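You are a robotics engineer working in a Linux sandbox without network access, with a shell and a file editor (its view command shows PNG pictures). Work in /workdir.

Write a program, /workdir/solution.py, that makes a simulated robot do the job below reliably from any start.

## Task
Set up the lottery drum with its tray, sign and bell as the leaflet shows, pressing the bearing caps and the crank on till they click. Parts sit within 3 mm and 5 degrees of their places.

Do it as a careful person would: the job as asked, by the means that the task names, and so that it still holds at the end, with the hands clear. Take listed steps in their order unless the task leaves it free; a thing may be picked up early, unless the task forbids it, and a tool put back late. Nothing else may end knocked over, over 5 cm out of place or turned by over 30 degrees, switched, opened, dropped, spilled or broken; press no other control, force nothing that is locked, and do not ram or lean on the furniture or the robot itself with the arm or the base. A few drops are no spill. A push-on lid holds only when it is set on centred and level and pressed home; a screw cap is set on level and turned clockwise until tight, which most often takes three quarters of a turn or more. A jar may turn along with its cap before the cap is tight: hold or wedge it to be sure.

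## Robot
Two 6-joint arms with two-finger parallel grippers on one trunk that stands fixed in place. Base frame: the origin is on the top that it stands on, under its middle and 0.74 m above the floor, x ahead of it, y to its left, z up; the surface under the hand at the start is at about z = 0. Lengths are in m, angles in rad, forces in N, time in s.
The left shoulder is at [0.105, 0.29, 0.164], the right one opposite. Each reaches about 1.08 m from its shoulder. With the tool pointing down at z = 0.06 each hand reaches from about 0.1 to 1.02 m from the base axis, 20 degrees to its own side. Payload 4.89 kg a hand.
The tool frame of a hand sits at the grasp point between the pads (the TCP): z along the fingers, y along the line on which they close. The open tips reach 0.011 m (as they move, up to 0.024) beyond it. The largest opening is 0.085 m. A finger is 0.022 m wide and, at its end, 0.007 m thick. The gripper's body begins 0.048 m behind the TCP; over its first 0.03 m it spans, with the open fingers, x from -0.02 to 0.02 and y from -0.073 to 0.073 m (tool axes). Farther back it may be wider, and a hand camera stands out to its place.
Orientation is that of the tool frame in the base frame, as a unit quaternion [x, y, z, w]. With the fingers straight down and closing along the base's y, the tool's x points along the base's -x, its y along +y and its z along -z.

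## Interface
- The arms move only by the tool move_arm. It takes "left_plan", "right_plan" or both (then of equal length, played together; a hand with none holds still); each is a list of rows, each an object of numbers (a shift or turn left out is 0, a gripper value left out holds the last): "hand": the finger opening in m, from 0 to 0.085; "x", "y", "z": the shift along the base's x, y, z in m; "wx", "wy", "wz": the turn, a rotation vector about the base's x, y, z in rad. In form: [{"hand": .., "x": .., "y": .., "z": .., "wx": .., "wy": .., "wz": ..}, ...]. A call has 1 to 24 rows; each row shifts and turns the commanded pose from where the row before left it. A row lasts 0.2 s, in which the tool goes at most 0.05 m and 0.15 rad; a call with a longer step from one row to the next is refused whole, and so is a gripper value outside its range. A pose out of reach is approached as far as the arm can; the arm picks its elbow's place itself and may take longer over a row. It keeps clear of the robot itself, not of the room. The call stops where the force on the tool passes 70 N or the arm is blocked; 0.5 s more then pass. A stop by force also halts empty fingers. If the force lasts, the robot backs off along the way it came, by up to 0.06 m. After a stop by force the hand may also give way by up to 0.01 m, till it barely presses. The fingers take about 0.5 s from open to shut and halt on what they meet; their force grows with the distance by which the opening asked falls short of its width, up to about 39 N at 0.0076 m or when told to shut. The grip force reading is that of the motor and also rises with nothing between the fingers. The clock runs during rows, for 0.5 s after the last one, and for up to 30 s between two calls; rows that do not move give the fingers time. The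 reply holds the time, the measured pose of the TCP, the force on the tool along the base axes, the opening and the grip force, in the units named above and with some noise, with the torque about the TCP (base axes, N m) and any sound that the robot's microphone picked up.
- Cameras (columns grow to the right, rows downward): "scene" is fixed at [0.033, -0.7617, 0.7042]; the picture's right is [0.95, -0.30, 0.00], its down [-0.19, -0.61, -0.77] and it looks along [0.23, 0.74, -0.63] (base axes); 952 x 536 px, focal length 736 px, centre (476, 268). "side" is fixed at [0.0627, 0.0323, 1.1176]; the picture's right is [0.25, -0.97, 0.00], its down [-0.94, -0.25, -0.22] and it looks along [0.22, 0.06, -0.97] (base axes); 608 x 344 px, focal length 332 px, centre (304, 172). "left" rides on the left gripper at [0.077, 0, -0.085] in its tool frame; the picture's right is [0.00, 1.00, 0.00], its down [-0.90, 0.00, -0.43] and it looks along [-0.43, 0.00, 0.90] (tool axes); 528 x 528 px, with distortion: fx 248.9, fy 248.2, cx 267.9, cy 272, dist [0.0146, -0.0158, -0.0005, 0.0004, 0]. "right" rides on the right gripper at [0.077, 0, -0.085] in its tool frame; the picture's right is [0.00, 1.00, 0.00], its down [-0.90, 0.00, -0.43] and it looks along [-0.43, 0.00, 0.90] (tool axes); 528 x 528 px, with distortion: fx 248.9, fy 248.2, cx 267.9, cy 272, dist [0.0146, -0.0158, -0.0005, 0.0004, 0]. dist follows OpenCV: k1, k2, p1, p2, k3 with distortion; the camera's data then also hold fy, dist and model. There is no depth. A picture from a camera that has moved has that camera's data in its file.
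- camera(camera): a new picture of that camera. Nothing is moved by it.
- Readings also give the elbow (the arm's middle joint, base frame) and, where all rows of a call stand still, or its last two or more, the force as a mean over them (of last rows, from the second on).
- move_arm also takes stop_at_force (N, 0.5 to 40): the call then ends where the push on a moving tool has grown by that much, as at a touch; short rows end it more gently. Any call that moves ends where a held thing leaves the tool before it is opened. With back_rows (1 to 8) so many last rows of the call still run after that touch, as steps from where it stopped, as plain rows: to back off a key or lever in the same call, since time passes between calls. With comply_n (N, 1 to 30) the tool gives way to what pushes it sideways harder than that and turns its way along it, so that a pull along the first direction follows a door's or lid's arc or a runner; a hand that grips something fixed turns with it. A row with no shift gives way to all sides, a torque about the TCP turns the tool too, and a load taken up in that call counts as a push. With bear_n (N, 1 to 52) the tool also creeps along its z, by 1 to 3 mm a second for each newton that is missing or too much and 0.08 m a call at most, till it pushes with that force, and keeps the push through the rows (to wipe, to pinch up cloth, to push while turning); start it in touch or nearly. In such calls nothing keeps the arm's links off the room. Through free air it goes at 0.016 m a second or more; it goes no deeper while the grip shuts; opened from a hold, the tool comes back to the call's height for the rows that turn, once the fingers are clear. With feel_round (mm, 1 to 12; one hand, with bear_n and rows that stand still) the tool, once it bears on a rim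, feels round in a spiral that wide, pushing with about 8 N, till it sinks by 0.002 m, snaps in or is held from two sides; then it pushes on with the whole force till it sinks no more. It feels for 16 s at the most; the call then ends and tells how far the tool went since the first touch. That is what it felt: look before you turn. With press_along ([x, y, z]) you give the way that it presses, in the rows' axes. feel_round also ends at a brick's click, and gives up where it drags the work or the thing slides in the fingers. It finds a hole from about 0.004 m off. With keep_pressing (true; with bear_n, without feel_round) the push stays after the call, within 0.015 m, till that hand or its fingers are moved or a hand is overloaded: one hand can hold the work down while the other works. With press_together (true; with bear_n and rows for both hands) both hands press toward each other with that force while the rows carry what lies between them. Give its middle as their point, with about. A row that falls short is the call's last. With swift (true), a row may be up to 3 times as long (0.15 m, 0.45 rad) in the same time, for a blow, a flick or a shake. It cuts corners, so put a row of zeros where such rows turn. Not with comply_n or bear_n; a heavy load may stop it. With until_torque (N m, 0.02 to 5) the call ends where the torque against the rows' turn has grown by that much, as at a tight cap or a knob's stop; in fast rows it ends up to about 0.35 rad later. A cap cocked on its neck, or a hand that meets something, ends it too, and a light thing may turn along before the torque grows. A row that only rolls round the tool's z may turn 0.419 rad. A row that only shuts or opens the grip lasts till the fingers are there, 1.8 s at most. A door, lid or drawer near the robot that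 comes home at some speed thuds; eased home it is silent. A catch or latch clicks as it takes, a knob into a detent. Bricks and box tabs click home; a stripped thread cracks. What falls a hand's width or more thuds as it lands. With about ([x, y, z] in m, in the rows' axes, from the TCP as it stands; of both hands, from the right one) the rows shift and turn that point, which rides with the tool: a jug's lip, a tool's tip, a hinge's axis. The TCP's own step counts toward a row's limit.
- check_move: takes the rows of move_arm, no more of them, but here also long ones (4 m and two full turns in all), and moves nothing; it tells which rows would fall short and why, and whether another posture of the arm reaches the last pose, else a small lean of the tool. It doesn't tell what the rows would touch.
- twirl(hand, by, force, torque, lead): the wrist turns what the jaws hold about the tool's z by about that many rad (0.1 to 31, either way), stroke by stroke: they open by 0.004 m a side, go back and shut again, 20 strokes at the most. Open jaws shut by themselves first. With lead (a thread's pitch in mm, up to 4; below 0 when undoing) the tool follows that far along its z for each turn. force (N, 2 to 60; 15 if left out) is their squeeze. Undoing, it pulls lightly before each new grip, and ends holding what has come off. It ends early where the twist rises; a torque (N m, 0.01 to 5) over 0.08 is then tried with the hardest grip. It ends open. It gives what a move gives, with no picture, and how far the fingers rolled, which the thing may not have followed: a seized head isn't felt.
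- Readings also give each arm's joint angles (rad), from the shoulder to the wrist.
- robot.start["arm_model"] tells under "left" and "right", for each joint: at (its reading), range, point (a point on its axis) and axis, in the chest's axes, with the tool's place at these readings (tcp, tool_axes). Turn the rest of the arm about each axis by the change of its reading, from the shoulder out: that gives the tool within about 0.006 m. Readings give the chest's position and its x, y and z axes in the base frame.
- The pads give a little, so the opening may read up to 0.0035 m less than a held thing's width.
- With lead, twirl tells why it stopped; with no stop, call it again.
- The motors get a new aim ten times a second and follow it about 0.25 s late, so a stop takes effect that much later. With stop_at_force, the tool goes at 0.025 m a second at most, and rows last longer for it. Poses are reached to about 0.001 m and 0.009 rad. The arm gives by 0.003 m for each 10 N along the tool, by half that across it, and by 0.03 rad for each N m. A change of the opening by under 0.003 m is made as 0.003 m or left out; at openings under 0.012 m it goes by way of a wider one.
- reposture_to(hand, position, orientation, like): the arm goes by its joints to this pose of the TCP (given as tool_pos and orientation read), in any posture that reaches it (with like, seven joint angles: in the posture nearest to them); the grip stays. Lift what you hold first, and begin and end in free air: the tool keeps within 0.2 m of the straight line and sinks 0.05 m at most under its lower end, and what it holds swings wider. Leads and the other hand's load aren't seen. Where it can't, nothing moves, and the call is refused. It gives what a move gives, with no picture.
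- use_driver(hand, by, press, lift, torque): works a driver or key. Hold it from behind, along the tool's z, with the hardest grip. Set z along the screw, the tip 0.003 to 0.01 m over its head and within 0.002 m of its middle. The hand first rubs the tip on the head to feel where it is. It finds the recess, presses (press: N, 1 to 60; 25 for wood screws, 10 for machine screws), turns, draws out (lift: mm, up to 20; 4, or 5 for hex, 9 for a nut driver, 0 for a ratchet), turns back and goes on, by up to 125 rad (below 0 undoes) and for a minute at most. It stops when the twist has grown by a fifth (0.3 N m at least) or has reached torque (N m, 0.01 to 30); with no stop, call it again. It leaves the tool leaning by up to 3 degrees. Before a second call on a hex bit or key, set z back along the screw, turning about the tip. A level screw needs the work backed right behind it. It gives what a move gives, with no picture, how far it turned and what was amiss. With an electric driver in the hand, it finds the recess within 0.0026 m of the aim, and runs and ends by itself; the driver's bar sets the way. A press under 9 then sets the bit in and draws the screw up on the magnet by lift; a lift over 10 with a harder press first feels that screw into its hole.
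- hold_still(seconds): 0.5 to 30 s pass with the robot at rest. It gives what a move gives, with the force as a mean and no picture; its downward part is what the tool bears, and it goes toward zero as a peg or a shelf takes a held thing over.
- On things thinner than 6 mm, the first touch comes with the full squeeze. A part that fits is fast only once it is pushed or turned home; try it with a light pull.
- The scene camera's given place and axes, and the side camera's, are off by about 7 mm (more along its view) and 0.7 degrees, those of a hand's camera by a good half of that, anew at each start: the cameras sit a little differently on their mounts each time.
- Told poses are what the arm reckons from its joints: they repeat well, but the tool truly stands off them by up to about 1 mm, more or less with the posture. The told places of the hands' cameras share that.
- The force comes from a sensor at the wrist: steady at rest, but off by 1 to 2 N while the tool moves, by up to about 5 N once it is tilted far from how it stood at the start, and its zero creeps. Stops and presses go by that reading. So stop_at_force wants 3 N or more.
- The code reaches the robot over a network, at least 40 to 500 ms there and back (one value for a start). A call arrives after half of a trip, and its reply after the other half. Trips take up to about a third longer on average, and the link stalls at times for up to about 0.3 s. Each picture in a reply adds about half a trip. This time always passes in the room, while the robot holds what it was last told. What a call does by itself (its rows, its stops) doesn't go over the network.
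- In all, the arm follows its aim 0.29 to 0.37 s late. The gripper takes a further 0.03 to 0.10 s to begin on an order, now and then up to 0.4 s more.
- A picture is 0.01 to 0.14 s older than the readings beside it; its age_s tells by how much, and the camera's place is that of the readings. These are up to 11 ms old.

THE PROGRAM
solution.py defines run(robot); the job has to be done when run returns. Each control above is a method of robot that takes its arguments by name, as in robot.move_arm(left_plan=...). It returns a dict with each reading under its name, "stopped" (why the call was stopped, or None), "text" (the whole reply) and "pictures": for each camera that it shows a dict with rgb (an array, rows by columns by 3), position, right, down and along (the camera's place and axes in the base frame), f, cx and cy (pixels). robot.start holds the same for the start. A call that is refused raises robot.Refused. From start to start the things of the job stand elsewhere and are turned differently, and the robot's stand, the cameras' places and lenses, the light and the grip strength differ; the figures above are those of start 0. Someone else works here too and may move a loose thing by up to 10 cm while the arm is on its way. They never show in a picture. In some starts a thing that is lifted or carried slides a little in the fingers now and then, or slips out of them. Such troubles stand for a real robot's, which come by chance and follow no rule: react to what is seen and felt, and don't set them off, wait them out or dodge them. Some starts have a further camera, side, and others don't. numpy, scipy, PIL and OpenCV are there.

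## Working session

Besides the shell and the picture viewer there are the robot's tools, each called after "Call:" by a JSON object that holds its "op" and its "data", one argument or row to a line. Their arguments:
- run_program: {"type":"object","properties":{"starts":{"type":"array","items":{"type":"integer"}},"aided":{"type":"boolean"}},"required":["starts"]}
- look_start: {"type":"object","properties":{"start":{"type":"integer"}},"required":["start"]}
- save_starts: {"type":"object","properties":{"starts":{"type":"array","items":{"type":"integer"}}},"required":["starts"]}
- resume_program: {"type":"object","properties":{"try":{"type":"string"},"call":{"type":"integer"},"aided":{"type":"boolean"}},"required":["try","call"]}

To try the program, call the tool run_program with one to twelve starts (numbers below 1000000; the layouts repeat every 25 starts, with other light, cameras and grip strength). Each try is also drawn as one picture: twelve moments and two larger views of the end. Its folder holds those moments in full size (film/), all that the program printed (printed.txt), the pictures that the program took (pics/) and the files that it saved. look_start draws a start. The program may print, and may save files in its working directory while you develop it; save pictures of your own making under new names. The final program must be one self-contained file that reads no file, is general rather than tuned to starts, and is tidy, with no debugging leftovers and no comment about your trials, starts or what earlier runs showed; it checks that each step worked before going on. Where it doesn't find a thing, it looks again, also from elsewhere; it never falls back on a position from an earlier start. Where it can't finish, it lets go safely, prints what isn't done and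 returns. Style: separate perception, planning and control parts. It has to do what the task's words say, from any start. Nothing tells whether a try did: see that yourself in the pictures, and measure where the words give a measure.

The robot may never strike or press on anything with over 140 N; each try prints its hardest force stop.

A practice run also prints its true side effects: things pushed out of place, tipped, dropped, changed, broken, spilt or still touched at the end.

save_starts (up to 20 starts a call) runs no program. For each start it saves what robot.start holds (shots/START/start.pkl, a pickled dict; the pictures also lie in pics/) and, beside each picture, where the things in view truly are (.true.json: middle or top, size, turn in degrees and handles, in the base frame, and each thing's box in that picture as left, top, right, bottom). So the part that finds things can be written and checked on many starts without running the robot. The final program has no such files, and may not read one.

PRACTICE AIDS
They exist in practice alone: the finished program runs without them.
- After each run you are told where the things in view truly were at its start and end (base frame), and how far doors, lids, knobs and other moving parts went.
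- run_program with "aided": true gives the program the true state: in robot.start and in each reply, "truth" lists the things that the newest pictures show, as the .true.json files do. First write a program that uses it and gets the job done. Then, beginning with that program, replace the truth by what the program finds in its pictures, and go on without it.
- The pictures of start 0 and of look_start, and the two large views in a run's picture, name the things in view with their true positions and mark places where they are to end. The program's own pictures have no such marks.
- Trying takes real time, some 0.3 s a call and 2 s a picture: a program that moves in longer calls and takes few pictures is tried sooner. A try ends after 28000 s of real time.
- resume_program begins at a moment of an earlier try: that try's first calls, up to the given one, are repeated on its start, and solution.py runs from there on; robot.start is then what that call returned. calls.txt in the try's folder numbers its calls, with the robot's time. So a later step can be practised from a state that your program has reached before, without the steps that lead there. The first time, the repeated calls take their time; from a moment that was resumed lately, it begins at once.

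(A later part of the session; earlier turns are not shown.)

```bash
cd /workdir && cat src/g_lookout.py src/h_fitter.py
```

```text
# Likeness from which a thing counts as found without a closer look, as confirmed, and as worth a closer look.
SURE, CONFIRMED, LIKELY = 0.62, 0.5, 0.36
WIDE_LOOK, NEAR_LOOK, CLOSER_LOOKS = 0.36, 0.17, 10
# Seen from the leaflet: the part of the table on which the kit lies, and the spots at which to look for it.
KIT_AREA, KIT_EDGE, TABLE_FRONT, TABLE_BACK = Area(shift(-0.29, 0.035), (0.33, 0.5)), -0.43, -0.7, 0.08
SPOTS = ((-0.26, -0.22), (-0.26, 0.28), (-0.48, 0.14), (-0.12, 0.33), (-0.42, 0.42), (-0.48, -0.18), (-0.3, 0.03), (-0.1, -0.3))


class Lookout:
    """Finds the things with the hands' cameras and keeps the scene up to date."""

    def __init__(self, pilot):
        self.pilot, self.arms, self.scene = pilot, pilot.arms, pilot.scene

    def around(self, *left_out):
        return self.scene.bodies(*left_out) + self.pilot.carried()

    def kit_area(self):
        return KIT_AREA._replace(middle=self.scene.poses["leaflet"] @ KIT_AREA.middle)

    def spots(self):
        return [place(self.scene.poses["leaflet"], (x, y, 0.02)) for x, y in SPOTS]

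    def look_at(self, point, height, left_out=(), earlier=(), across=None):
        """A new view of a point from a height, from another side than some earlier views or along a line across a face."""
        bodies = self.scene.bodies(*left_out) + [(MAST, SAME), (ARM_FEET, SAME)]
        hands = [hand for hand in HANDS if not self.pilot.loads[hand]]
        hand, _ = self.pilot.go_to_best(hands, *looks_at(point, height, bodies, [view.eye for view in earlier], across), WIDEST)
        return self.pilot.view(hand)

    def survey(self):
        """Finds the leaflet, the walls and all things of the kit, and calibrates the cameras on the base."""
        arms, pilot, scene = self.arms, self.pilot, self.scene
        views = [pilot.view(hand, arms.robot.start["pictures"].get(hand)) for hand in HANDS]
        arms.nudge({hand: (0.45 - arms.aim[hand][2, 3]) * Z for hand in HANDS}, 8)
        views += [pilot.view(hand) for hand in HANDS]
        views += self._find_leaflet()
        scene.walls = walls_around(scene.poses["leaflet"], views)
        views += [self.look_at(spot, WIDE_LOOK) for spot in self.spots()[:2]]
        self.find("base", views, sure=CONFIRMED)
        for hand in sorted(HANDS, key=lambda hand: arms.pose(hand)[2, 3]):
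            views += self._calibrate(hand)
        for name in ("rack", "drum", "bell", "tray", "crank", "cap 1", "cap 2"):
            with contextlib.suppress(Trouble):
                self.find(name, views)
            if name == "bell":
                pilot.least_pans.clear()

    def _find_leaflet(self):
        views = []
        for y, tilt in ((-0.14, 20), (-0.02, 20), (-0.25, 30), (0.08, 30)):
            poses = [shift(x, y + aside, 0.42) @ turn(-tilt * DEG * Y) @ DOWN for x in (0.36, 0.33) for aside in (0, -0.05, -0.1)]
            free = rank_poses(self.pilot.space("right"), poses, 0.1 * np.arange(6), self.arms.joints("right"), WIDEST)
            if free:
                self.pilot.go("right", min(free, key=first)[1])
                views.append(self.pilot.view("right"))
                score, pose = search_leaflet(views)
                if score > 0.45:
                    self.scene.add("leaflet", pose)
                    return views
        raise Trouble("the leaflet is not to be seen")

    def _calibrate(self, hand):
        """Corrects where a hand's camera sits, from three views of the base that differ by a roll of the wrist."""
        base, views = self.scene.poses["base"], []
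        poses = [shift(*base[:2, 3] + (x, y), 0.27) @ DOWN for x in (-0.04, 0, 0.04, 0.08, 0.12) for y in (-0.04, 0, 0.04)]
        self.pilot.go_to_best([hand], poses, [5 * np.linalg.norm(pose[:2, 3] - base[:2, 3]) for pose in poses])
        posture = self.arms.joints(hand)
        for roll in (-1.9, 0.0, 1.9) if posture[5] < 0 else (1.9, 0.0, -1.9):
            with contextlib.suppress(Trouble):
                self.pilot.go(hand, np.r_[posture[:5], roll])
            views.append(self.pilot.view(hand))
        others = self.around("base")
        self.scene.move("base", fit(BASE, base, views, others, reaches=(10, 6, 3, 2.5), calibrate=True))
        return views

    def _sought(self, name):
        """The shape to look for under a name, and the things that may hide it."""
        scene = self.scene
        shape = scene.whole(name) if name in scene.poses else FULL_RACK if name == "rack" else kind_of(name).shape
        return shape, self.around(*scene.group(name)) + [(MAST, SAME), (ARM_FEET, SAME)]

    def _may_have_fallen(self, name):
        return name in STEPS and name in self.scene.poses

    def _search(self, name, views, area, leaning=False):
        """Likely poses of a thing, with all that sits on it, in an area.  With leaning, also those that overlap others."""
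        scene, (shape, others), kind, fallen = self.scene, self._sought(name), kind_of(name), self._may_have_fallen(name)
        rests = headings(kind.rests if fallen else kind.rests[:1], kind.twins if shape is kind.shape else [SAME])

        def possible(pose):
            x, y, _ = place(inverse(scene.poses["leaflet"]) @ pose, shape.centre)
            return (TABLE_FRONT < x < TABLE_BACK and (y > KIT_EDGE or name in scene.poses)
                    and (leaning or room_among(place(pose, shape.probes), others).min() > -6 * MM))

        found = search(shape, rests, views, area, others, *[scene.floor] * fallen)
        return sorted([entry for entry in found if possible(entry[1])], reverse=True,
                      key=lambda entry: entry[0] + 0.06 * (entry[1][2, :3] @ scene.poses.get(name, rests[0])[2, :3] > 0.9))

    def _closer(self, name, pose):
        """Looks at a likely pose from several sides.  Gives the best pose around there, its likeness and the views."""
        (shape, others), fallen = self._sought(name), self._may_have_fallen(name)
        point, views = place(pose, shape.centre), []
        for _ in range(2 + fallen):
            views.append(self.look_at(point, NEAR_LOOK + 0.1 * (shape.radius > 0.08), self.scene.group(name), views))
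        found = self._search(name, views, Area(shift(*point[:2]), (0.03 + shape.radius,) * 2)) + [polish(shape, pose, views, others)]
        if not fallen:
            return *max(found, key=first), views
        found += [judged(shape, niche, views, others, SEATED) for niche in self.scene.niches(name)]
        found += [(score - 0.04, pose) for score, pose in search_tumbled(shape, views, point, others)]
        score, pose = max(found, key=first)
        return score, self._right_way_up(name, pose, views) if score > CONFIRMED else pose, views

    def _right_way_up(self, name, pose, views):
        """Of a part's pose and the same upside down, the one in which its plain patch looks plain."""
        patch = PLAIN_PATCHES.get(name.split()[0])
        if patch is None:
            return pose
        centre = kind_of(name).shape.centre
        poses = [pose, pose @ turn(np.pi * Y, centre)]
        if not any(unevenness(patch, pose, views) for pose in poses):
            with contextlib.suppress(Trouble):
                views.append(self.look_at(place(pose, centre), NEAR_LOOK, [name], across=pose[:3, :3] @ patch.normals[0]))
        return min(poses, key=lambda pose: min(unevenness(patch, pose, views), default=0.15) - 0.01 * pose[2, 2])

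    def find(self, name, views=None, sure=SURE):
        """Looks for a thing, first where it was last and then all over the table, until the pictures confirm it."""
        scene, views, checked, best = self.scene, [] if views is None else views, [], (CONFIRMED, None)
        spots, shape, fallen = self.spots()[2 if views else 0:], kind_of(name).shape, self._may_have_fallen(name)
        plainness = 0.1 * name.startswith("cap")  # many things look a little like a cap
        if name in scene.poses:
            last = place(scene.poses[name], shape.centre) * (1, 1, 0) + 0.02 * Z
            spots = [last, last] + sorted(spots, key=lambda spot: np.linalg.norm(spot - last))
        for spot in [None] * bool(views) + spots:
            with contextlib.suppress(Trouble):
                if spot is not None:
                    views.append(self.look_at(spot, 0.28, scene.group(name), views[-2:]))
                area = self.kit_area() if spot is None else Area(shift(*spot[:2]), (0.2, 0.2))
                for score, pose in self._search(name, views, area, fallen)[:4 + 2 * fallen]:
                    # A part that leans on something looks little like one that lies flat.
                    least = min(0.12 + 0.03 * len(checked), LIKELY) if fallen else LIKELY
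                    point = place(pose, shape.centre)
                    if score < least or any(np.linalg.norm(point - old) < max(0.025, 0.8 * shape.radius * fallen) for old in checked):
                        continue
                    if score < sure + plainness:
                        if len(checked) >= CLOSER_LOOKS:
                            continue
                        checked.append(point)
                        score, pose, close = self._closer(name, pose)
                        views += close
                    best = max(best, (score, pose), key=first)
                    if score > CONFIRMED + 2 * plainness + 0.05 * fallen:
                        return self._enter(name, pose)
        if best[1] is None:
            raise Trouble(f"the {name} is not to be found")
        return self._enter(name, best[1])

    def _enter(self, name, pose):
        scene = self.scene
        seated = self._may_have_fallen(name) and scene.sits(name, pose)
        if name in scene.poses:
            scene.move(name, pose)
        elif name == "rack":
            for part, seat in RACK_PLACES.items():
                scene.add(part, pose @ seat, "rack")
        scene.add(name, pose, ("drum" if name == "crank" else "base") if seated else None)
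        scene.doubtful.discard(name)

    def clear_doubts(self):
        """Finds again what was not where it had been."""
        scene = self.scene
        for name in [name for name in ("base", "rack", *STEPS) if name in scene.doubtful and name in scene.poses]:
            if scene.holders[name]:
                self.find("rack" if scene.holders[name] == "rack" else "base")
                if self.shows(name, self.views_of(name, 2)) > LIKELY:
                    scene.doubtful.discard(name)
                    continue
            self.find(name, sure=1.0)

    def views_of(self, name, count):
        shape, pose, views = kind_of(name).shape, self.scene.poses[name], []
        top = place(pose, shape.corners)[:, 2].max()
        for _ in range(count):
            views.append(self.look_at(place(pose, shape.centre), max(top + 0.08, NEAR_LOOK), self.scene.group(name), views))
        return views

    def shows(self, name, views):
        """How well some views show a thing at the place where it is taken to be."""
        return judged(kind_of(name).shape, self.scene.poses[name], views, self.around(name), SEATED)[0]

    def confirm(self, name, views):
        """Makes sure that a part sits in its place; where some views leave a doubt, by two close ones."""
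        if self.shows(name, views) < CONFIRMED and self.shows(name, self.views_of(name, 2)) < LIKELY:
            self.scene.doubtful.add(name)
            raise Trouble(f"the {name} is not to be seen in its place")

    def measure(self, name, views):
        """Takes a thing's exact pose from close views."""
        shape, others = kind_of(name).shape, self.around(name)
        pose = fit(shape, self.scene.poses[name], views, others)
        if likeness(shape, pose, views, others)[0] < LIKELY:
            self.scene.doubtful.add(name)
            raise Trouble(f"the {name} is not where it was")
        self.scene.move(name, pose)

    def review(self, view):
        """Checks the loose things in a view, and follows up those that have been moved."""
        scene, moved = self.scene, []
        for name in [name for name, holder in scene.holders.items() if holder is None and name != "leaflet"]:
            shape, pose, others = kind_of(name).shape, scene.poses[name], self.around(name)
            if likeness(shape, pose, [view], others)[1] < 0.3 or self.shows(name, [view]) > LIKELY:
                continue
            for score, found in self._search(name, [view], Area(shift(*pose[:2, 3]), (0.13, 0.13)))[:1]:
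                if score > CONFIRMED + 0.1 and np.linalg.norm(place(found, shape.centre) - place(pose, shape.centre)) > 4 * MM:
                    scene.move(name, found)
                    moved.append(name)
        if moved:
            raise Trouble(f"the {' and the '.join(moved)} had been moved")

    def drum_roll(self, span):
        """Looks how far the mounted drum is turned from where the leaflet shows it."""
        scene, views = self.scene, self.views_of("drum", 2)
        self.measure("base", views)
        others = self.around(*scene.group("drum"))
        score, pose = search_roll(scene.whole("drum"), scene.seat("drum") @ turn(scene.roll_of("drum") * X), views, others, span)
        if score < LIKELY:
            raise Trouble("the drum is not to be seen on its posts")
        scene.move("drum", pose)
        return scene.roll_of("drum")

HARDEST_PRESS = 52.0


def _ring(radius, count):
    return [radius * np.array([np.cos(angle), np.sin(angle)]) for angle in np.arange(count) * 2 * np.pi / count]


# Where a part is tried, aside from where its seat is seen: on the base's top, and across the axle.
PECKS = [offset for radius, count in ((1.0, 6), (1.9, 11), (2.9, 12)) for offset in _ring(0, 1) + _ring(radius * MM, count)]
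CRANK_PECKS = np.array([(0, 0), (0, 2.5), (2.5, 0), (0, -2.5), (-2.5, 0), (0, 5), (2.5, 2.5), (-2.5, 2.5), (0, 7.5)]) * MM


def in_pads(tool, pose, grasp):
    """A part's pose in the tool's frame once the pads have centred and squared it."""
    error = inverse(pose @ grasp.tool) @ tool
    slide = np.r_[error[:3, 3], Rotation.from_matrix(error[:3, :3]).as_rotvec()] * (1, 0, 1, 0, 1, 0)
    return inverse(grasp.tool @ twist(slide))


class Fitter:
    """The skills of the job: to pick, to set down, to seat, to press and to turn.  Each checks its outcome."""

    def __init__(self, lookout):
        self.lookout, self.pilot, self.arms, self.scene = lookout, lookout.pilot, lookout.arms, lookout.scene

    def _approach(self, hand, goal, opening=None):
        """Brings a hand down to a pose after a look from above.  Gives that view and one from the pose."""
        self.pilot.go_over(hand, goal, opening)
        views = [self.pilot.view(hand)]
        sunk = self._track(hand, views)
        self.lookout.review(views[0])
        self.pilot.come_down(hand, shift(z=sunk) @ goal)
        views.append(self.pilot.view(hand))
        self._track(hand, views)
        return views

    def _track(self, hand, views):
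        """Follows up where a held part is in the fingers.  Tells how much lower it hangs than it did."""
        load = self.pilot.loads[hand]
        if load is None:
            return 0.0
        if self.arms.opening(hand) < 0.4 * load.grasp.width:
            raise Trouble("the hand lost its hold")
        pose = slid_in_hand(load.shape, load.gripped, views)
        self.pilot.loads[hand] = load._replace(pose=pose)
        return (self.arms.pose(hand) @ (load.pose - pose))[2, 3]

    def _leave(self, hand, opening):
        self.arms.set_fingers(hand, opening)
        self.arms.straight(hand, backed_off(self.arms.aim[hand], STAND_OFF), 0.01)

    def pick(self, name, carry):
        arms, scene, hand, grasp = self.arms, self.scene, carry.hand, carry.grasp
        shape = kind_of(name).shape
        views = self._approach(hand, backed_off(scene.poses[name] @ grasp.tool, STAND_OFF), carry.opening)
        self.lookout.measure(name, views[1:])
        tool = scene.poses[name] @ grasp.tool
        try:
            if arms.feel(hand, backed_off(tool, 0.75 * STAND_OFF), 6, 0.005) or arms.feel(hand, tool, 6, 0.005):
                raise Trouble("the fingers met something on the way to it")
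            arms.settle(hand, tool)
            held = in_pads(arms.pose(hand), scene.poses[name], grasp)
            if between_pads(shape, scene.poses[name], self.pilot.view(hand)) < 0.3:
                raise Trouble("it is not between the fingers")
            arms.set_fingers(hand, 0)
            if abs(arms.opening(hand) - grasp.width) > 4.5 * MM:
                raise Trouble("the fingers did not shut on it")
        except Trouble:
            scene.doubtful.add(name)
            self._leave(hand, carry.opening)
            raise
        self.pilot.loads[hand] = Load(shape, held, held, name, grasp, carry.target)
        scene.remove(name)
        if arms.feel(hand, shift(z=LIFT) @ arms.aim[hand], 15, 0.005):
            raise Trouble("it did not lift freely")

    def note_drops(self):
        """Gives up the loads that are no longer between the fingers."""
        for hand, load in self.pilot.loads.items():
            if load:
                with contextlib.suppress(Trouble):
                    self.arms.rest(hand)
                if self.arms.opening(hand) < 0.4 * load.grasp.width:
                    print(f"The {load.name} slipped out of the {hand} hand.")
                    self.pilot.loads[hand] = None
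                    self.scene.add(load.name, shift(*self.arms.pose(hand)[:2, 3]) @ kind_of(load.name).rests[0])
                    self.scene.doubtful.add(load.name)

    def _let_go(self, hand, pose, holder=None):
        load = self.pilot.loads[hand]
        self.pilot.loads[hand] = None
        self.scene.add(load.name, pose, holder)
        self._leave(hand, release_opening(load.grasp))

    def set_down(self, hand, stop):
        """Sets the held part down on the table."""
        arms, loads = self.arms, self.pilot.loads
        self._approach(hand, shift(z=0.025) @ stop @ inverse(loads[hand].pose))
        tool = stop @ inverse(loads[hand].pose)
        if not arms.feel(hand, shift(z=0.012) @ tool, 4) and not arms.feel(hand, shift(z=-0.012) @ tool, 4, 1.5 * MM):
            raise Trouble("it did not come to rest on the table")
        self.scene.doubtful.add(loads[hand].name)
        self._let_go(hand, stop)

    def drag(self, name, drag):
        """Draws a part over the table with the shut fingertips."""
        arms, scene, hand = self.arms, self.scene, drag.hand
        self._approach(hand, shift(z=0.03) @ drag.tool, 0.0)
        scene.doubtful.add(name)
        if arms.feel(hand, shift(z=-4 * MM) @ drag.tool, 4, 1.5 * MM):
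            arms.feel(hand, shift(*drag.way - MM * Z) @ arms.aim[hand], 15, 0.005)
            scene.move(name, shift(*(arms.pose(hand) - drag.tool)[:2, 3]) @ scene.poses[name])
        arms.nudge({hand: 0.05 * Z}, 5)

    def _tool_for(self, hand, relative, out=0.0):
        """The tool's pose with the held part at a pose on the base, or so far out of it."""
        load = self.pilot.loads[hand]
        return self.scene.poses["base"] @ shift(*out * STEPS[load.name].side) @ relative @ inverse(load.pose)

    def _short_of(self, hand, relative):
        """How far the held part has yet to slide to a pose on the base."""
        load = self.pilot.loads[hand]
        now = inverse(self.scene.poses["base"]) @ self.arms.pose(hand) @ load.pose
        return (now - relative)[:3, 3] @ STEPS[load.name].side

    def _line_up(self, hand, relative, out):
        """Takes the held part straight out so far from a pose on the base, and then exactly before that pose."""
        arms, load, tool = self.arms, self.pilot.loads[hand], self._tool_for(hand, relative, out)
        way = (out - self._short_of(hand, relative)) * self.scene.poses["base"][:3, :3] @ STEPS[load.name].side
        arms.play({hand: rows_to(arms.aim[hand], shift(*way) @ arms.aim[hand], 0.005) + [tool] * 2})
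        arms.settle(hand, tool, load.pose[:3, 3])

    def _peck(self, hand, relative, out):
        """Lowers the held part toward a pose on the base from so far over it.  Tells how far over it it lands."""
        self._line_up(hand, relative, out)
        landed = self.arms.feel(hand, shift(z=-out - 0.01) @ self.arms.aim[hand], 6, 1.2 * MM)
        return self._short_of(hand, relative) if landed else -np.inf

    def _slide_in(self, hand, relative):
        """Lowers the held part into its seat.  Where it lands on the rim, it is lifted and tried a little aside."""
        entry, landings = STEPS[self.pilot.loads[hand].name].entry, []
        self.arms.feel(hand, self._tool_for(hand, relative, entry + 3 * MM), 5, 0.005)
        out = self._short_of(hand, relative) + 1.5 * MM
        for offset in PECKS:
            landings.append(self._peck(hand, shift(*offset) @ relative, out))
            if not -7 * MM < landings[-1] < entry + 0.015:
                break
            if landings[-1] < np.clip(max(landings) - 0.75 * entry, min(0.3 * entry, 3 * MM), 0.012):
                return
            out = min(landings) + entry + 2 * MM
        self._line_up(hand, relative, out + 0.012)
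        raise Trouble("it did not go into its seat")

    def seat(self, hand, target):
        """Lowers the held part into its place on the base and lets go."""
        name, relative = self.pilot.loads[hand].name, inverse(self.scene.poses["base"]) @ target
        hover = self._tool_for(hand, relative, 0.11 if name == "drum" else STEPS[name].entry + 0.025)
        self.lookout.measure("base", self._approach(hand, hover))
        self._slide_in(hand, relative)
        self._let_go(hand, self.scene.poses["base"] @ relative, "base")

    def press_cap(self, name):
        """Presses a seated cap down with the shut fingertips, harder and harder, until it clicks."""
        arms, clicks, lift = self.arms, self.arms.clicks, 0.025
        poses, costs = cap_presses(self.scene.seat(name), np.sign(STEPS[name].seat[0, 3]))
        hand, over = self.pilot.go_to_best(HANDS, [shift(z=lift) @ pose for pose in poses], costs, 0.0, 2 * MM)
        touched = arms.feel(hand, shift(z=-lift - 6 * MM) @ over, 5, 2 * MM)
        seated = touched and arms.pose(hand)[2, 3] < over[2, 3] - lift + 4 * MM
        for force in np.linspace(16, HARDEST_PRESS, 5) if seated else []:
            if arms.clicks == clicks:
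                arms.bear(hand, -Z, force)
        arms.nudge({hand: 0.05 * Z}, 5)
        if arms.clicks == clicks:
            self.scene.doubtful.add(name)
            raise Trouble("it did not click" if seated else "it does not sit on its post")

    def _push_on(self, hand, relative, stand):
        """Pushes the held crank along the axle against the other hand, the harder the farther on it is.

        Tells whether it went home; if not, it is drawn off again.
        """
        arms, helper, clicks, entry = self.arms, OTHER[hand], self.arms.clicks, STEPS["crank"].entry
        side, zeros = self.scene.poses["base"][:3, 0], {each: arms.force(each) for each in HANDS}

        def left():
            return self._short_of(hand, relative) + (stand - arms.pose(helper))[:3, 3] @ side

        for _ in range(45):
            push = (arms.force(hand) - zeros[hand]) @ side
            if arms.clicks > clicks or push > np.interp(left(), (4 * MM, 11 * MM), (HARDEST_PRESS, 10)) or left() < -7 * MM:
                break
            arms.creep(hand, -1.3 * MM * side, zeros[hand], stand)
        home = arms.clicks > clicks or (push > HARDEST_PRESS and left() < 2 * MM)
        arms.unload(zeros)
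        for _ in range(0 if home else 16):
            if left() < entry + 2 * MM:
                arms.creep(hand, 2 * MM * side, zeros[hand], stand)
        return home

    def press_crank(self, hand, target, backing):
        """Presses the held crank onto the axle until it clicks, while the other hand backs the axle's far end."""
        arms, scene, helper, entry = self.arms, self.scene, OTHER[hand], STEPS["crank"].entry
        relative, behind = inverse(scene.poses["base"]) @ target, inverse(scene.poses["base"]) @ backing
        views = self._approach(helper, scene.poses["base"] @ shift(-BACKING_GAP) @ behind, 0.0)
        views += self._approach(hand, self._tool_for(hand, relative, entry + 0.008))
        self.lookout.measure("base", views)
        stand = scene.poses["base"] @ behind
        try:
            if arms.feel(helper, stand, 4, 2 * MM):
                if gap(stand, arms.pose(helper))[0] > 3 * MM:
                    raise Trouble("the hand behind the axle met something")
                stand = arms.pose(helper)
            for offset in CRANK_PECKS:
                arms.settle(helper, stand)
                self._line_up(hand, shift(0, *offset) @ relative, entry + 4 * MM)
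                if self._push_on(hand, relative, stand):
                    break
            else:
                self._line_up(hand, relative, entry + 0.008)
                raise Trouble("it did not click")
        finally:
            arms.nudge({helper: -BACKING_GAP * scene.poses["base"][:3, 0]}, 2)
        self._let_go(hand, scene.poses["base"] @ relative, "drum")

    def turn_drum(self, goal, span, tolerance):
        """Turns the mounted drum by its faces to an angle, from within a span of where it was."""
        arms, scene, opening = self.arms, self.scene, DRUM_GRIP.width * MM + RELEASE_GAP
        for _ in range(5):
            missing = wrap(goal - self.lookout.drum_roll(span))
            if abs(missing) < tolerance:
                return
            stroke = plan_stroke(self.pilot.spaces(*scene.group("drum")), scene.seat("drum"), missing)
            if stroke is None:
                return
            hand, span = stroke.hand, 45 * DEG if "crank" in scene.group("drum") else 20 * DEG
            self.pilot.make_way(hand, *stroke.poses[::8])
            self._approach(hand, backed_off(stroke.poses[0], 0.05), opening)
            try:
                if not arms.feel(hand, stroke.poses[0], 5, 0.005):
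                    arms.settle(hand, stroke.poses[0])
                    arms.set_fingers(hand, 0)
                    start = arms.pose(hand)
                    arms.play({hand: stroke.poses[1:]}, stop_at_force=20)
                    scene.move("drum", arms.pose(hand) @ inverse(start) @ scene.poses["drum"])
            finally:
                self._leave(hand, opening)
```

```bash
cd /workdir && cat src/e_planning.py
```

```text
# =============================================================================
# Planning
# =============================================================================

FAR = 0.04            # clearances are not measured beyond this
TRAVEL_MARGIN = 0.02  # kept on the way from one place to another
WORK_MARGIN = 1.2 * MM
ARM_PADDING = 0.008
SHOULDER_ROOM = 0.082
TABLE_MIDDLE = 0.36 * X
JOINT_LEVERS = np.array([0.6, 0.6, 0.45, 0.3, 0.3, 0.1])


class Space:
    """What one arm has to stay clear of: table, walls, things, itself and, if its joints are given, the other arm."""

    def __init__(self, hand, walls=(), bodies=(), other_joints=None, other_opening=WIDEST, other_load=None,
                 pans=(-np.pi, np.pi), shunned=(), mishaps=()):
        self.hand, self.pans, self.shunned, self.mishaps = hand, pans, shunned, mishaps
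        self.planes = np.array([(0, 0, 1, 0)] + list(walls), float)
        tools, balls = forward(OTHER[hand], np.zeros(6) if other_joints is None else other_joints)
        counted = LINK_OF_BALL <= (1 if other_joints is None else len(LINKS))
        self.other_balls, self.other_radii = balls[0, counted], (BALL_RADII + BALL_MARGINS)[counted]
        bodies = list(bodies)
        if other_joints is not None:
            bodies.append((gripper(other_opening), tools[0]))
        if other_load is not None:
            bodies.append((other_load[0], tools[0] @ other_load[1]))
        self.bodies = [(shape, inverse(pose)) for shape, pose in bodies]

    def clearance(self, joints, opening, load=None, table=True):
        """The least room around arm, gripper and load, for each row of joint angles."""
        joints = np.atleast_2d(joints)
        tools, balls = forward(self.hand, joints)
        probes = gripper(opening).probes
        if load is not None:
            probes = np.vstack([probes, place(load[1], load[0].probes)])
        points = np.einsum("nij,mj->nmi", tools[:, :3, :3], probes) + tools[:, None, :3, 3]
        middle = probes.mean(axis=0)
        middles, spread = tools[:, :3, :3] @ middle + tools[:, :3, 3], np.linalg.norm(probes - middle, axis=1).max()
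        moving = np.flatnonzero(LINK_OF_BALL >= 3)[2:]
        links, radii = balls[:, moving], BALL_RADII[moving] + ARM_PADDING
        wide = radii + np.clip(BALL_MARGINS[moving] - ARM_PADDING / 2, 0, 0.02)

        room = np.where((joints[:, 0] > self.pans[0]) & (joints[:, 0] < self.pans[1]), FAR, -FAR)
        for posture in self.shunned:
            room[np.abs(joints - posture) @ JOINT_LEVERS < 0.05] = -FAR
        for plane in self.planes[0 if table else 1:]:
            room = np.min([room, (points @ plane[:3] + plane[3]).min(axis=1),
                           (links @ plane[:3] + plane[3] - radii).min(axis=1)], axis=0)
        for shape, into in self.bodies:
            rows = np.flatnonzero(shape.within(place(into, middles), spread + FAR))
            local = place(into, points[rows])
            near = shape.within(local, FAR)
            np.minimum.at(room, rows[near.nonzero()[0]], shape.distance(local[near]))
            local = place(into, links)
            near = shape.within(local, wide.max() + FAR)
            np.minimum.at(room, near.nonzero()[0], shape.distance(local[near]) - wide[near.nonzero()[1]])

        own = np.isin(LINK_OF_BALL, (0, 1, 2, 3, 5))
        others = np.broadcast_to(self.other_balls, (len(tools),) + self.other_balls.shape)
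        centres = np.concatenate([others, balls[:, own]], axis=1)
        sizes = np.r_[self.other_radii, (BALL_RADII + BALL_MARGINS)[own]]
        rows, picks = np.nonzero(np.linalg.norm(centres - middles[:, None], axis=2) < sizes + spread + FAR)
        np.minimum.at(room, rows, np.linalg.norm(points[rows] - centres[rows, picks, None], axis=2).min(axis=1) - sizes[picks])
        apart = np.linalg.norm(links[:, :, None] - self.other_balls, axis=3) - radii[:, None] - self.other_radii
        wrist, trunk = LINK_OF_BALL >= 6, LINK_OF_BALL <= 3
        folded = (np.linalg.norm(balls[:, wrist, None] - balls[:, None, trunk], axis=3)
                  - BALL_RADII[wrist, None] - BALL_RADII[trunk])
        return np.min([room, apart.min(axis=(1, 2)), folded.min(axis=(1, 2))], axis=0)

    def room_along(self, poses, opening, load=None):
        """The least clearance over some poses of the tool; negative where one is out of reach."""
        path = reach_all(self.hand, poses)
        return -1.0 if path is None else self.clearance(path, opening, load).min()


def free_pans(hand, pan, bodies):
    """How far an arm can pan each way from an angle before its low shoulder comes too near one of some things."""
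    pans = pan + np.arange(-150, 151) * 0.02
    shoulders = forward(hand, pans[:, None] * np.eye(6)[0])[1][:, LINK_OF_BALL == 2][:, -1]
    points = np.vstack([place(pose, shape.probes) for shape, pose in bodies])
    points = points[np.linalg.norm(points - shoulders.mean(axis=0), axis=1) < UPPER_ARM_SIDE + 1.2 * SHOULDER_ROOM]
    room = np.linalg.norm(shoulders[:, None] - points, axis=2).min(axis=1, initial=1.0)
    barred = pans[room < min(SHOULDER_ROOM, room[150] - 0.5 * MM)]
    return barred[barred < pan].max(initial=-np.pi), barred[barred > pan].min(initial=np.pi)


def between(start, end, step=0.01):
    """Evenly spaced poses on the straight way from one pose to another, both included."""
    way, spin = end[:3, 3] - start[:3, 3], rotation_between(start, end)
    count = max(1, int(np.ceil(max(np.linalg.norm(way), 0.15 * np.linalg.norm(spin)) / step - 1e-6)))
    return [shift(*way * share) @ turn(spin * share, start[:3, 3]) @ start for share in np.linspace(0, 1, count + 1)]


def reach_all(hand, poses):
    """Joint angles for a run of poses, or None unless the arm can go through them without a flip."""
    path = [joints_for(hand, pose) for pose in poses]
    if any(joints is None for joints in path) or np.abs(np.diff(path, axis=0)).max(initial=0) > 1.0:
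        return None


def sweep(start, end):
    return np.linspace(start, end, 2 + int(np.abs(end - start) @ JOINT_LEVERS / 0.025))


def _rise(space, joints, opening, load, lowest):
    """The free way up from a posture, if need be back from under something first: joint angles, heights and clearances."""
    pose, ways = forward(space.hand, joints)[0][0], []
    for back in (0, 4, 8):
        poses = [backed_off(pose, 0.01 * step) for step in range(back + 1)]
        poses += [shift(z=up) @ poses[-1] for up in np.arange(0.01, 0.46 - poses[-1][2, 3], 0.01)]
        path = [joints]
        for reached in (joints_for(space.hand, pose) for pose in poses[1:]):
            if reached is None or np.abs(reached - path[-1]).max() > 0.5:
                break
            path.append(reached)
        room = space.clearance(path, opening, load)
        free = np.logical_and.accumulate(room >= min(room[0] - 1.5 * MM, 4 * MM))
        end = 1 + np.flatnonzero(free & (room >= min(room[free].max() - MM, TRAVEL_MARGIN)))[-1]
        ways.append((np.array(path[:end]), np.array(poses)[:end, 2, 3], room[:end]))
        if room[end - 1] >= TRAVEL_MARGIN or poses[end - 1][2, 3] >= lowest:
            break
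    return max(ways, key=lambda way: way[2][-1])


def _detour(free_part, start, goal):
    """Grows a tree of free moves from each end until they meet.  Gives the corners of the way, or None."""
    random, trees = np.random.default_rng(0), ([[start]], [[goal]])
    for turn_number in range(240):
        target = start + random.uniform() * (goal - start) + random.normal(size=6) * (0.4, 0.3, 0.4, 0.4, 0.3, 0.9)
        target, ends = np.clip(target, JOINT_LOW + 0.15, JOINT_HIGH - 0.15), []
        for tree in trees[::1 if turn_number % 2 else -1]:
            branch = min(tree, key=lambda way: np.abs(way[-1] - target) @ JOINT_LEVERS)
            reached = free_part(branch[-1], target)
            tree.append(branch + [reached])
            ends.append(reached)
            target = reached
        if np.array_equal(*ends):
            way, corners = trees[0][-1] + trees[1][-1][-2::-1], [0]
            while corners[-1] < len(way) - 1:
                corners.append(next(k for k in range(len(way) - 1, corners[-1], -1) if k == corners[-1] + 1
                                    or np.array_equal(free_part(way[corners[-1]], way[k]), way[k])))
            return [way[k] for k in corners]
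    return None


def plan_route(space, start, goal, opening, load=None, lowest=0.0):
    """A free way in joint angles: up, across and down.  Gives the tool's poses and their clearances, or None."""
    if space.clearance(goal, opening, load) < -MM:
        return None
    rises = [_rise(space, joints, opening, load, lowest) for joints in (start, goal)]
    lowest = max(lowest, min(heights[0] for _, heights, _ in rises))
    for extra, search in ((0, False), (0.03, False), (0.07, False), (0.12, False), (0.2, False), (0.06, True)):
        tops = [min(np.searchsorted(heights, lowest + extra - 5 * MM), len(heights) - 1) for _, heights, _ in rises]
        up, down = (path[:top + 1] for (path, _, _), top in zip(rises, tops))
        floor = min(lowest, *(heights[top] for (_, heights, _), top in zip(rises, tops))) - 0.025
        margin = TRAVEL_MARGIN
        if search:
            margin = min(0.6 * margin, *(room[top] - 1.5 * MM for (_, _, room), top in zip(rises, tops)))

        def free_part(a, b):
            way = sweep(a, b)
            free = (space.clearance(way, opening, load) >= margin) & (forward(space.hand, way)[0][:, 2, 3] >= floor)
            return b if free.all() else way[max(np.argmin(free) - 2, 0)]

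        corners = [up[-1], down[-1]]
        if free_part(*corners) is not corners[1]:
            corners = _detour(free_part, *corners) if search else None
        if corners is not None:
            path = np.vstack([up[:-1]] + [sweep(a, b)[:-1] for a, b in zip(corners, corners[1:])] + [down[::-1]])
            return forward(space.hand, path)[0], space.clearance(path, opening, load)
    return None


def parks(space):
    """Free joint angles, high over the table, where an arm can wait."""
    options = np.array([(pan, lift, bend, lift + bend, np.pi / 2, 0.0)
                        for lift, bend in ((-0.25, 1.4), (0.0, 1.05), (0.0, 0.65))
                        for pan in (-0.85, -0.45, 0.0, 0.45, 0.95, 1.35)])
    return options[space.clearance(options, WIDEST) > TRAVEL_MARGIN]


def plan_park(hand, options, work, opening, other_opening=WIDEST, load=None):
    """Of the other arm's options, the first that leaves this hand's work most room; and that room."""
    best = None, -1.0
    for option in options:
        room = Space(hand, other_joints=option, other_opening=other_opening).clearance(work, opening, load, table=False).min()
        if room > best[1] + 3 * MM:
            best = option, room
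        if room >= FAR:
            break
    return best


def rank_poses(space, poses, costs, now, opening, load=None, margin=0.6 * TRAVEL_MARGIN):
    """The free ones of some poses of the tool, each with its cost, which counts the way there and the lack of room."""
    options = [(joints, pose, cost) for pose, cost in zip(poses, costs)
               for joints in [joints_for(space.hand, pose)] if joints is not None]
    rooms = space.clearance([option[0] for option in options], opening, load) if options else []
    return [(cost + 0.15 * np.abs(joints - now).max() + 2 * (1 - room / FAR) + 0.3 * strain(joints), pose)
            for (joints, pose, cost), room in zip(options, rooms) if room > margin]


def looks_at(point, height, bodies, earlier=(), across=None):
    """Poses of the tool at a height whose camera takes in a point, and their costs.

    Upright ones cost least; those cost more that have something in the way, that repeat an earlier eye's direction,
    or that do not look along a given line.
    """
    poses, costs = [], []
    tilts = np.array([(0, 0, 0), (0, 20, 0), (0, -20, 0), (25, 0, 0), (-25, 0, 0), (0, 40, 0), (0, -40, 0)]) * DEG
    for bearing, tilt, aside in itertools.product(np.arange(12) * 30 * DEG, tilts, (0.0, 0.07)):
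        pose = shift(*point) @ turn(bearing * Z) @ turn(tilt) @ DOWN @ shift(x=-aside)
        pose = backed_off(pose, (pose[2, 3] - height) / pose[2, 2])
        eye = place(pose, CAMERA[:3, 3])
        alike = max([unit(eye - point) @ unit(other - point) for other in earlier], default=0.0)
        askew = 0.0 if across is None else 1 - abs(unit(eye - point) @ across)
        poses.append(pose)
        costs.append(0.8 * np.linalg.norm(tilt) + 12 * max(alike - 0.86, 0) + 5 * askew)
    sights = np.linspace(point, [place(pose, CAMERA[:3, 3]) for pose in poses], 16)[2:]
    blocked = room_among(sights.reshape(-1, 3), bodies).reshape(14, -1).min(axis=0)
    return poses, np.array(costs) + 2 * np.clip(1 - blocked / 0.015, 0, 1.5)


Grasp = namedtuple("Grasp", "tool width cost")
Carry = namedtuple("Carry", "hand grasp opening target cost")
STEEP, STEEPEST = 56 * DEG, 80 * DEG  # how far a hand may lean to fit a part, and to right one
RELEASE_GAP, STAND_OFF, LIFT = 0.011, 0.06, 0.021


def grasps_of(grips):
    """All the tool's poses in a part's own frame that its grips allow."""
    grasps = []
    for grip in grips:
        across = Z if abs(grip.axis[2]) < 0.5 else X
        for roll, closing in itertools.product(np.arange(24) * 15 * DEG, (grip.axis, -grip.axis)):
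            along = turn(roll * grip.axis)[:3, :3] @ across
            for rank, depth in enumerate(grip.depths):
                origin = np.array(grip.point) * MM + (depth * MM - fingertip(grip.width * MM)) * along
                tool = frame(np.c_[np.cross(closing, along), closing, along], origin)
                grasps.append(Grasp(tool, grip.width * MM, grip.cost + 0.25 * rank))
    return grasps


def backed_off(tool, distance):
    return tool @ shift(z=-distance)


def strain(joints):
    """A cost that grows as joints come near their limits."""
    spare = np.minimum(joints - JOINT_LOW, JOINT_HIGH - joints)
    return np.maximum(1 - spare / 0.25, 0).sum()


def grasp_room(space, shape, pose, grasp, opening, taking=False):
    """The clearance of a hand that takes a part from a pose, or that lowers it there and lets go."""
    tool, lifted = pose @ grasp.tool, shift(z=LIFT) @ pose @ grasp.tool
    if shape.distance(place(grasp.tool, gripper(opening).probes)).min() < 2.5 * MM:
        return -1.0
    room = space.room_along([backed_off(tool, back) for back in (0, 0.02, 0.04, STAND_OFF)], opening)
    if room < WORK_MARGIN:
        return room
    above = space.room_along([shift(z=up) @ tool for up in (0, 0.015, 0.04, 0.07, 0.1)], grasp.width)
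    if taking and above < WORK_MARGIN:
        way = [backed_off(lifted, back) for back in (0, 0.02, 0.05, 0.08)]
        above = space.room_along(way + [shift(z=0.05) @ way[-1]], grasp.width, (shape, inverse(grasp.tool)))
    return min(room, above)


def work_of(hand, *tools):
    """The joint angles at and over some poses of the tool, which the other arm has to leave free."""
    poses = [shift(z=up) @ tool for tool in tools for up in (0, 0.06, 0.13, 0.2)]
    return np.array([joints for joints in (joints_for(hand, pose) for pose in poses) if joints is not None])


def release_opening(grasp):
    return min(grasp.width + RELEASE_GAP, WIDEST)


def _effort(space, tool, steepest):
    """What it costs a hand to work at a pose; more where that has gone wrong before, infinite where it cannot."""
    joints = joints_for(space.hand, tool) if slant(tool) < steepest else None
    if joints is None:
        return np.inf
    gaps = [gap(tool, other) for other in space.mishaps]
    repeats = sum(0.2 + 0.3 * (angle < 20 * DEG) for distance, angle in gaps if distance < 0.025)
    return slant(tool) + max(slant(tool) - STEEP, 0) + 0.3 * strain(joints) + repeats


def anyhow(hand, target, tool):
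    """No condition on the hand and pose with which a part comes to a target."""
    return True


def plan_carry(spaces, shape, grasps, pose, targets, leads_on=anyhow, steepest=STEEP):
    """The best hand, grasp and target for taking a part from its pose to one of the targets, or None."""
    options = []
    for grasp, hand in itertools.product(grasps, spaces):
        pick = pose @ grasp.tool
        cost = grasp.cost + _effort(spaces[hand], pick, steepest) + 0.6 * abs(pick[1, 3] - ARM_FOOT[1] * MIRROR[hand][1])
        for target in targets if np.isfinite(cost) else []:
            total = cost + _effort(spaces[hand], target @ grasp.tool, steepest) + 0.05 * gap(pose, target)[1]
            options += [Carry(hand, grasp, min(grasp.width + spare, WIDEST), target, total + extra)
                        for spare, extra in ((0.02, 0), (RELEASE_GAP, 0.3)) if np.isfinite(total)]
    waiting = {hand: parks(space) for hand, space in spaces.items()}
    known, best = {}, None

    def room_at(where, option, opening):
        key = (option.hand, id(where), id(option.grasp), opening)
        if key not in known:
            known[key] = grasp_room(spaces[option.hand], shape, where, option.grasp, opening, where is pose)
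        return known[key]

    for option in sorted(options, key=lambda option: option.cost):
        if best is not None and option.cost > best.cost - 0.15:
            break
        hand, tools = option.hand, (pose @ option.grasp.tool, option.target @ option.grasp.tool)
        room = room_at(pose, option, option.opening)
        if room > WORK_MARGIN:
            room = min(room, room_at(option.target, option, release_opening(option.grasp)))
        cost = option.cost + 1.2 * max(1 - room / (6 * MM), 0)
        if room > WORK_MARGIN and (best is None or cost < best.cost):
            room = min(plan_park(hand, waiting[OTHER[hand]], work_of(hand, tool), option.opening)[1] for tool in tools)
            cost += 1.0 - room / FAR
            if room > 5 * MM and (best is None or cost < best.cost) and leads_on(hand, option.target, tools[1]):
                best = option._replace(cost=cost)
    return best


def plan_put(space, load, targets, leads_on=anyhow):
    """The best of some targets for a part that is already in the hand, or None."""
    grasp, options = load.grasp._replace(tool=inverse(load.pose)), []
    for target in targets:
        cost = _effort(space, target @ grasp.tool, STEEPEST)
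        room = grasp_room(space, load.shape, target, grasp, release_opening(grasp)) if np.isfinite(cost) else -1.0
        if room > -MM:
            options.append((cost + 1.2 * max(1 - room / (6 * MM), 0) + 0.3 * gap(target, load.target)[1], target))
    return next((target for _, target in sorted(options, key=first)
                 if leads_on(space.hand, target, target @ grasp.tool)), None)


def free_stops(kind, points, bodies):
    """For each of the few roomiest of some points on the table: the poses in which a part can be set down there."""
    room = room_among(points + 0.01 * Z, bodies)
    worth = np.minimum(room, 0.11) - 0.15 * np.linalg.norm(points - TABLE_MIDDLE, axis=1)
    worth[room < kind.shape.radius + 0.02] = -np.inf
    for _ in range(4):
        if np.isfinite(worth.max()):
            spot = points[worth.argmax()]
            worth[np.linalg.norm(points - spot, axis=1) < 0.12] = -np.inf
            yield [shift(*spot) @ rest for rest in headings(kind.rests, [SAME], 45 * DEG)]


def plan_relay(spaces, kind, pose, targets, stops, leads_on):
    """A carry to one of some groups of stops, from which the part can be taken on to a target or else be righted; or None."""
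    def usable(grips, places, steepest):
        return [grasp for grasp in grasps_of(grips) if any(
            grasp_room(space, kind.shape, where, grasp, release_opening(grasp), True) > WORK_MARGIN
            for where in places if slant(where @ grasp.tool) < steepest for space in spaces.values())]

    def uprightness(stop):
        return round(max(stop[2, :3] @ target[2, :3] for target in targets), 1)

    def carry_to(groups, grasps, goals, *terms):
        known = {}

        def goes_on(hand, stop, tool):
            if id(stop) not in known:
                known[id(stop)] = plan_carry(spaces, kind.shape, grasps, stop, goals, *terms)
            return known[id(stop)] is not None

        return next(filter(None, (plan_carry(spaces, kind.shape, taking, pose, group, goes_on, STEEPEST) for group in groups)), None)

    grips = [*kind.grips, *kind.spares]
    taking = usable(grips, [pose], STEEPEST)
    stops = [list(group) for here in stops for _, group in itertools.groupby(sorted(here, key=uprightness), uprightness)]
    stops.sort(key=lambda group: -uprightness(group[0]))
    if not taking or not stops:
        return None
    return (carry_to(stops, usable(kind.grips, targets, STEEP), targets, leads_on)
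            or carry_to([group for group in stops if uprightness(group[0]) < 0.9], usable(grips, stops[0], STEEPEST), stops[0], anyhow, STEEPEST))


Drag = namedtuple("Drag", "hand tool way")


def _ways_out(points, bodies):
    """The best few level ways along which a part, given by points on it, can slide into the open; each with its cost."""
    least, ways = min(room_among(points, bodies).min(), 0) - 2 * MM, []
    for direction in [turn(angle * Z)[:3, 0] for angle in np.arange(24) * 15 * DEG]:
        options = []
        for way in np.arange(0.01, 0.24, 0.01)[:, None] * direction:
            rooms = [np.minimum(room_among(points + way + up * Z, bodies), 0.04 + up / 2) for up in (0, 0.04, 0.1)]
            if rooms[0].min() < least:
                break
            far = np.linalg.norm(points.mean(axis=0) + way - TABLE_MIDDLE)
            options.append((4 * far + 3 * np.linalg.norm(way) - 25 * (np.mean(rooms) + np.min(rooms)), way))
        ways += sorted(options[2:], key=first)[:1] + options[3:4]
    return sorted(ways, key=first)[:8]


def plan_drag(spaces, shape, pose, bodies):
    """A pose of a shut hand with its fingertips on a part, and a way along which to draw it into the open; or None."""
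    ways, middle = _ways_out(place(pose, shape.probes), bodies), place(pose, shape.skin.mean(axis=0))
    tops = shape.skin[shape.skin_normals @ pose[2, :3] > 0.7]
    tops = place(pose, tops[~shape.hides(tops + MM * pose[2, :3], pose[2, :3])])
    tops = tops[np.unique(np.round((tops - middle) / 0.018), axis=0, return_index=True)[1]]
    tilts, touches = np.array([(0, 0, 0), (0, 25, 0), (0, -25, 0), (20, 0, 0), (-20, 0, 0), (0, 45, 0)]) * DEG, []
    for bearing, tilt, top, hand in itertools.product(np.arange(12) * 30 * DEG, tilts, tops, spaces):
        tool = turn(bearing * Z) @ turn(tilt) @ DOWN
        corners = place(tool, gripper(0).corners)
        tool = shift(*top - corners[corners[:, 2] < corners[:, 2].min() + MM].mean(axis=0)) @ tool
        touches.append((_effort(spaces[hand], tool, STEEP) + 25 * np.linalg.norm((top - middle)[:2]), hand, tool))
    best = np.inf, None
    for cost, hand, tool in sorted(touches, key=first):
        if not ways or cost + ways[0][0] > best[0] - 0.2 or np.isinf(cost):
            break
        if (spaces[hand].room_along(between(tool, shift(z=0.1) @ tool, 0.035), 0) > 2 * MM
                and shape.distance(place(inverse(pose) @ tool, gripper(0).probes)).min() > -3 * MM):
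            best = min([best] + [(cost + extra, Drag(hand, tool, way)) for extra, way in ways
                                 if spaces[hand].room_along(between(tool, shift(*way) @ tool, 0.02), 0) > 2 * MM], key=first)
    return best[1]


def cap_presses(seat, outward):
    """Poses of the shut hand with its fingertips on a cap, on the side away from the drum, and their costs."""
    tip = seat @ turn(-90 * DEG * Z) @ shift(5 * MM * outward, 0, CAP.high[2] + MM)
    options = [(tip @ turn(roll * X) @ turn(2 * DEG * outward * Y) @ DOWN @ shift(z=-fingertip(0)) @ flip, 4 * abs(roll))
               for roll in np.array([0, 10, -10, 20, -20]) * DEG for flip in (SAME, HALF_TURN)]
    return zip(*options)


BACKING_GAP = 0.012


def backings(space, base):
    """Free poses of the shut hand with the edge of its fingertips just behind the axle's short end, best first."""
    end, options = base @ shift(DRUM.low[0] - MM, AXLE_Y * MM, AXLE_Z * MM), []
    for tilt, roll, flip in itertools.product((30, 42), (0, 20, -20, 40, -40, 55, -55), (SAME, HALF_TURN)):
        pose = end @ turn(roll * DEG * X) @ turn(-tilt * DEG * Y) @ DOWN @ shift(0.0112, 0, -fingertip(0)) @ flip
        aside = shift(*-BACKING_GAP * base[:3, 0]) @ pose
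        if space.room_along([pose], 0) > 0 and space.room_along(between(aside, shift(z=0.12) @ aside, 0.03), 0) > 6 * MM:
            options.append((_effort(space, pose, np.pi), pose))
    return [pose for _, pose in sorted(options, key=first)]


def plan_backing(space, options, base, target, tool):
    """The other hand's pose behind the axle that leaves this hand room to bring the crank and slide it on, or None."""
    start, load = shift(*(STEPS["crank"].entry + 0.008) * base[:3, 0]) @ tool, (CRANK, inverse(tool) @ target)
    way, opening = between(start, shift(z=0.2) @ start, 0.03), KINDS["crank"].grips[0].width * MM + RELEASE_GAP
    if space.room_along(way, opening, load) < 4 * MM:
        return None
    postures = [joints_for(OTHER[space.hand], pose) for pose in options]
    best, room = plan_park(space.hand, postures, reach_all(space.hand, [tool] + way), opening, 0, load)
    return next((pose for pose, joints in zip(options, postures) if joints is best and room > TRAVEL_MARGIN), None)


Stroke = namedtuple("Stroke", "hand poses angle")
DRUM_GRIP = Grip((0, 0, 0), X, 54, (-45,), 0)


def plan_stroke(spaces, axle, angle):
    """A hand's poses for turning the mounted drum by an angle, or by as much of it as can be done; or None."""
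    opening = DRUM_GRIP.width * MM + RELEASE_GAP
    uprights = [grasp.tool for grasp in grasps_of([DRUM_GRIP]) if slant(grasp.tool) < DEG]
    for part in (angle, angle / 2, angle / 3):
        for middle, upright, hand in itertools.product(np.array([0, 12, -12, 24, -24]) * DEG, uprights, spaces):
            poses = [axle @ turn((middle + part * share) * X) @ upright for share in np.linspace(-0.5, 0.5, 17)]
            ends = [backed_off(poses[0], 0.05), backed_off(poses[-1], 0.05)]
            way = [shift(z=0.06) @ ends[0], ends[0], *poses, ends[1], shift(z=0.06) @ ends[1]]
            if (max(map(slant, poses)) < STEEP and spaces[hand].room_along(way, opening) > 4 * MM
                    and plan_park(hand, parks(spaces[OTHER[hand]]), reach_all(hand, way), opening)[1] > 0.02):
                return Stroke(hand, poses, part)
    return None
```

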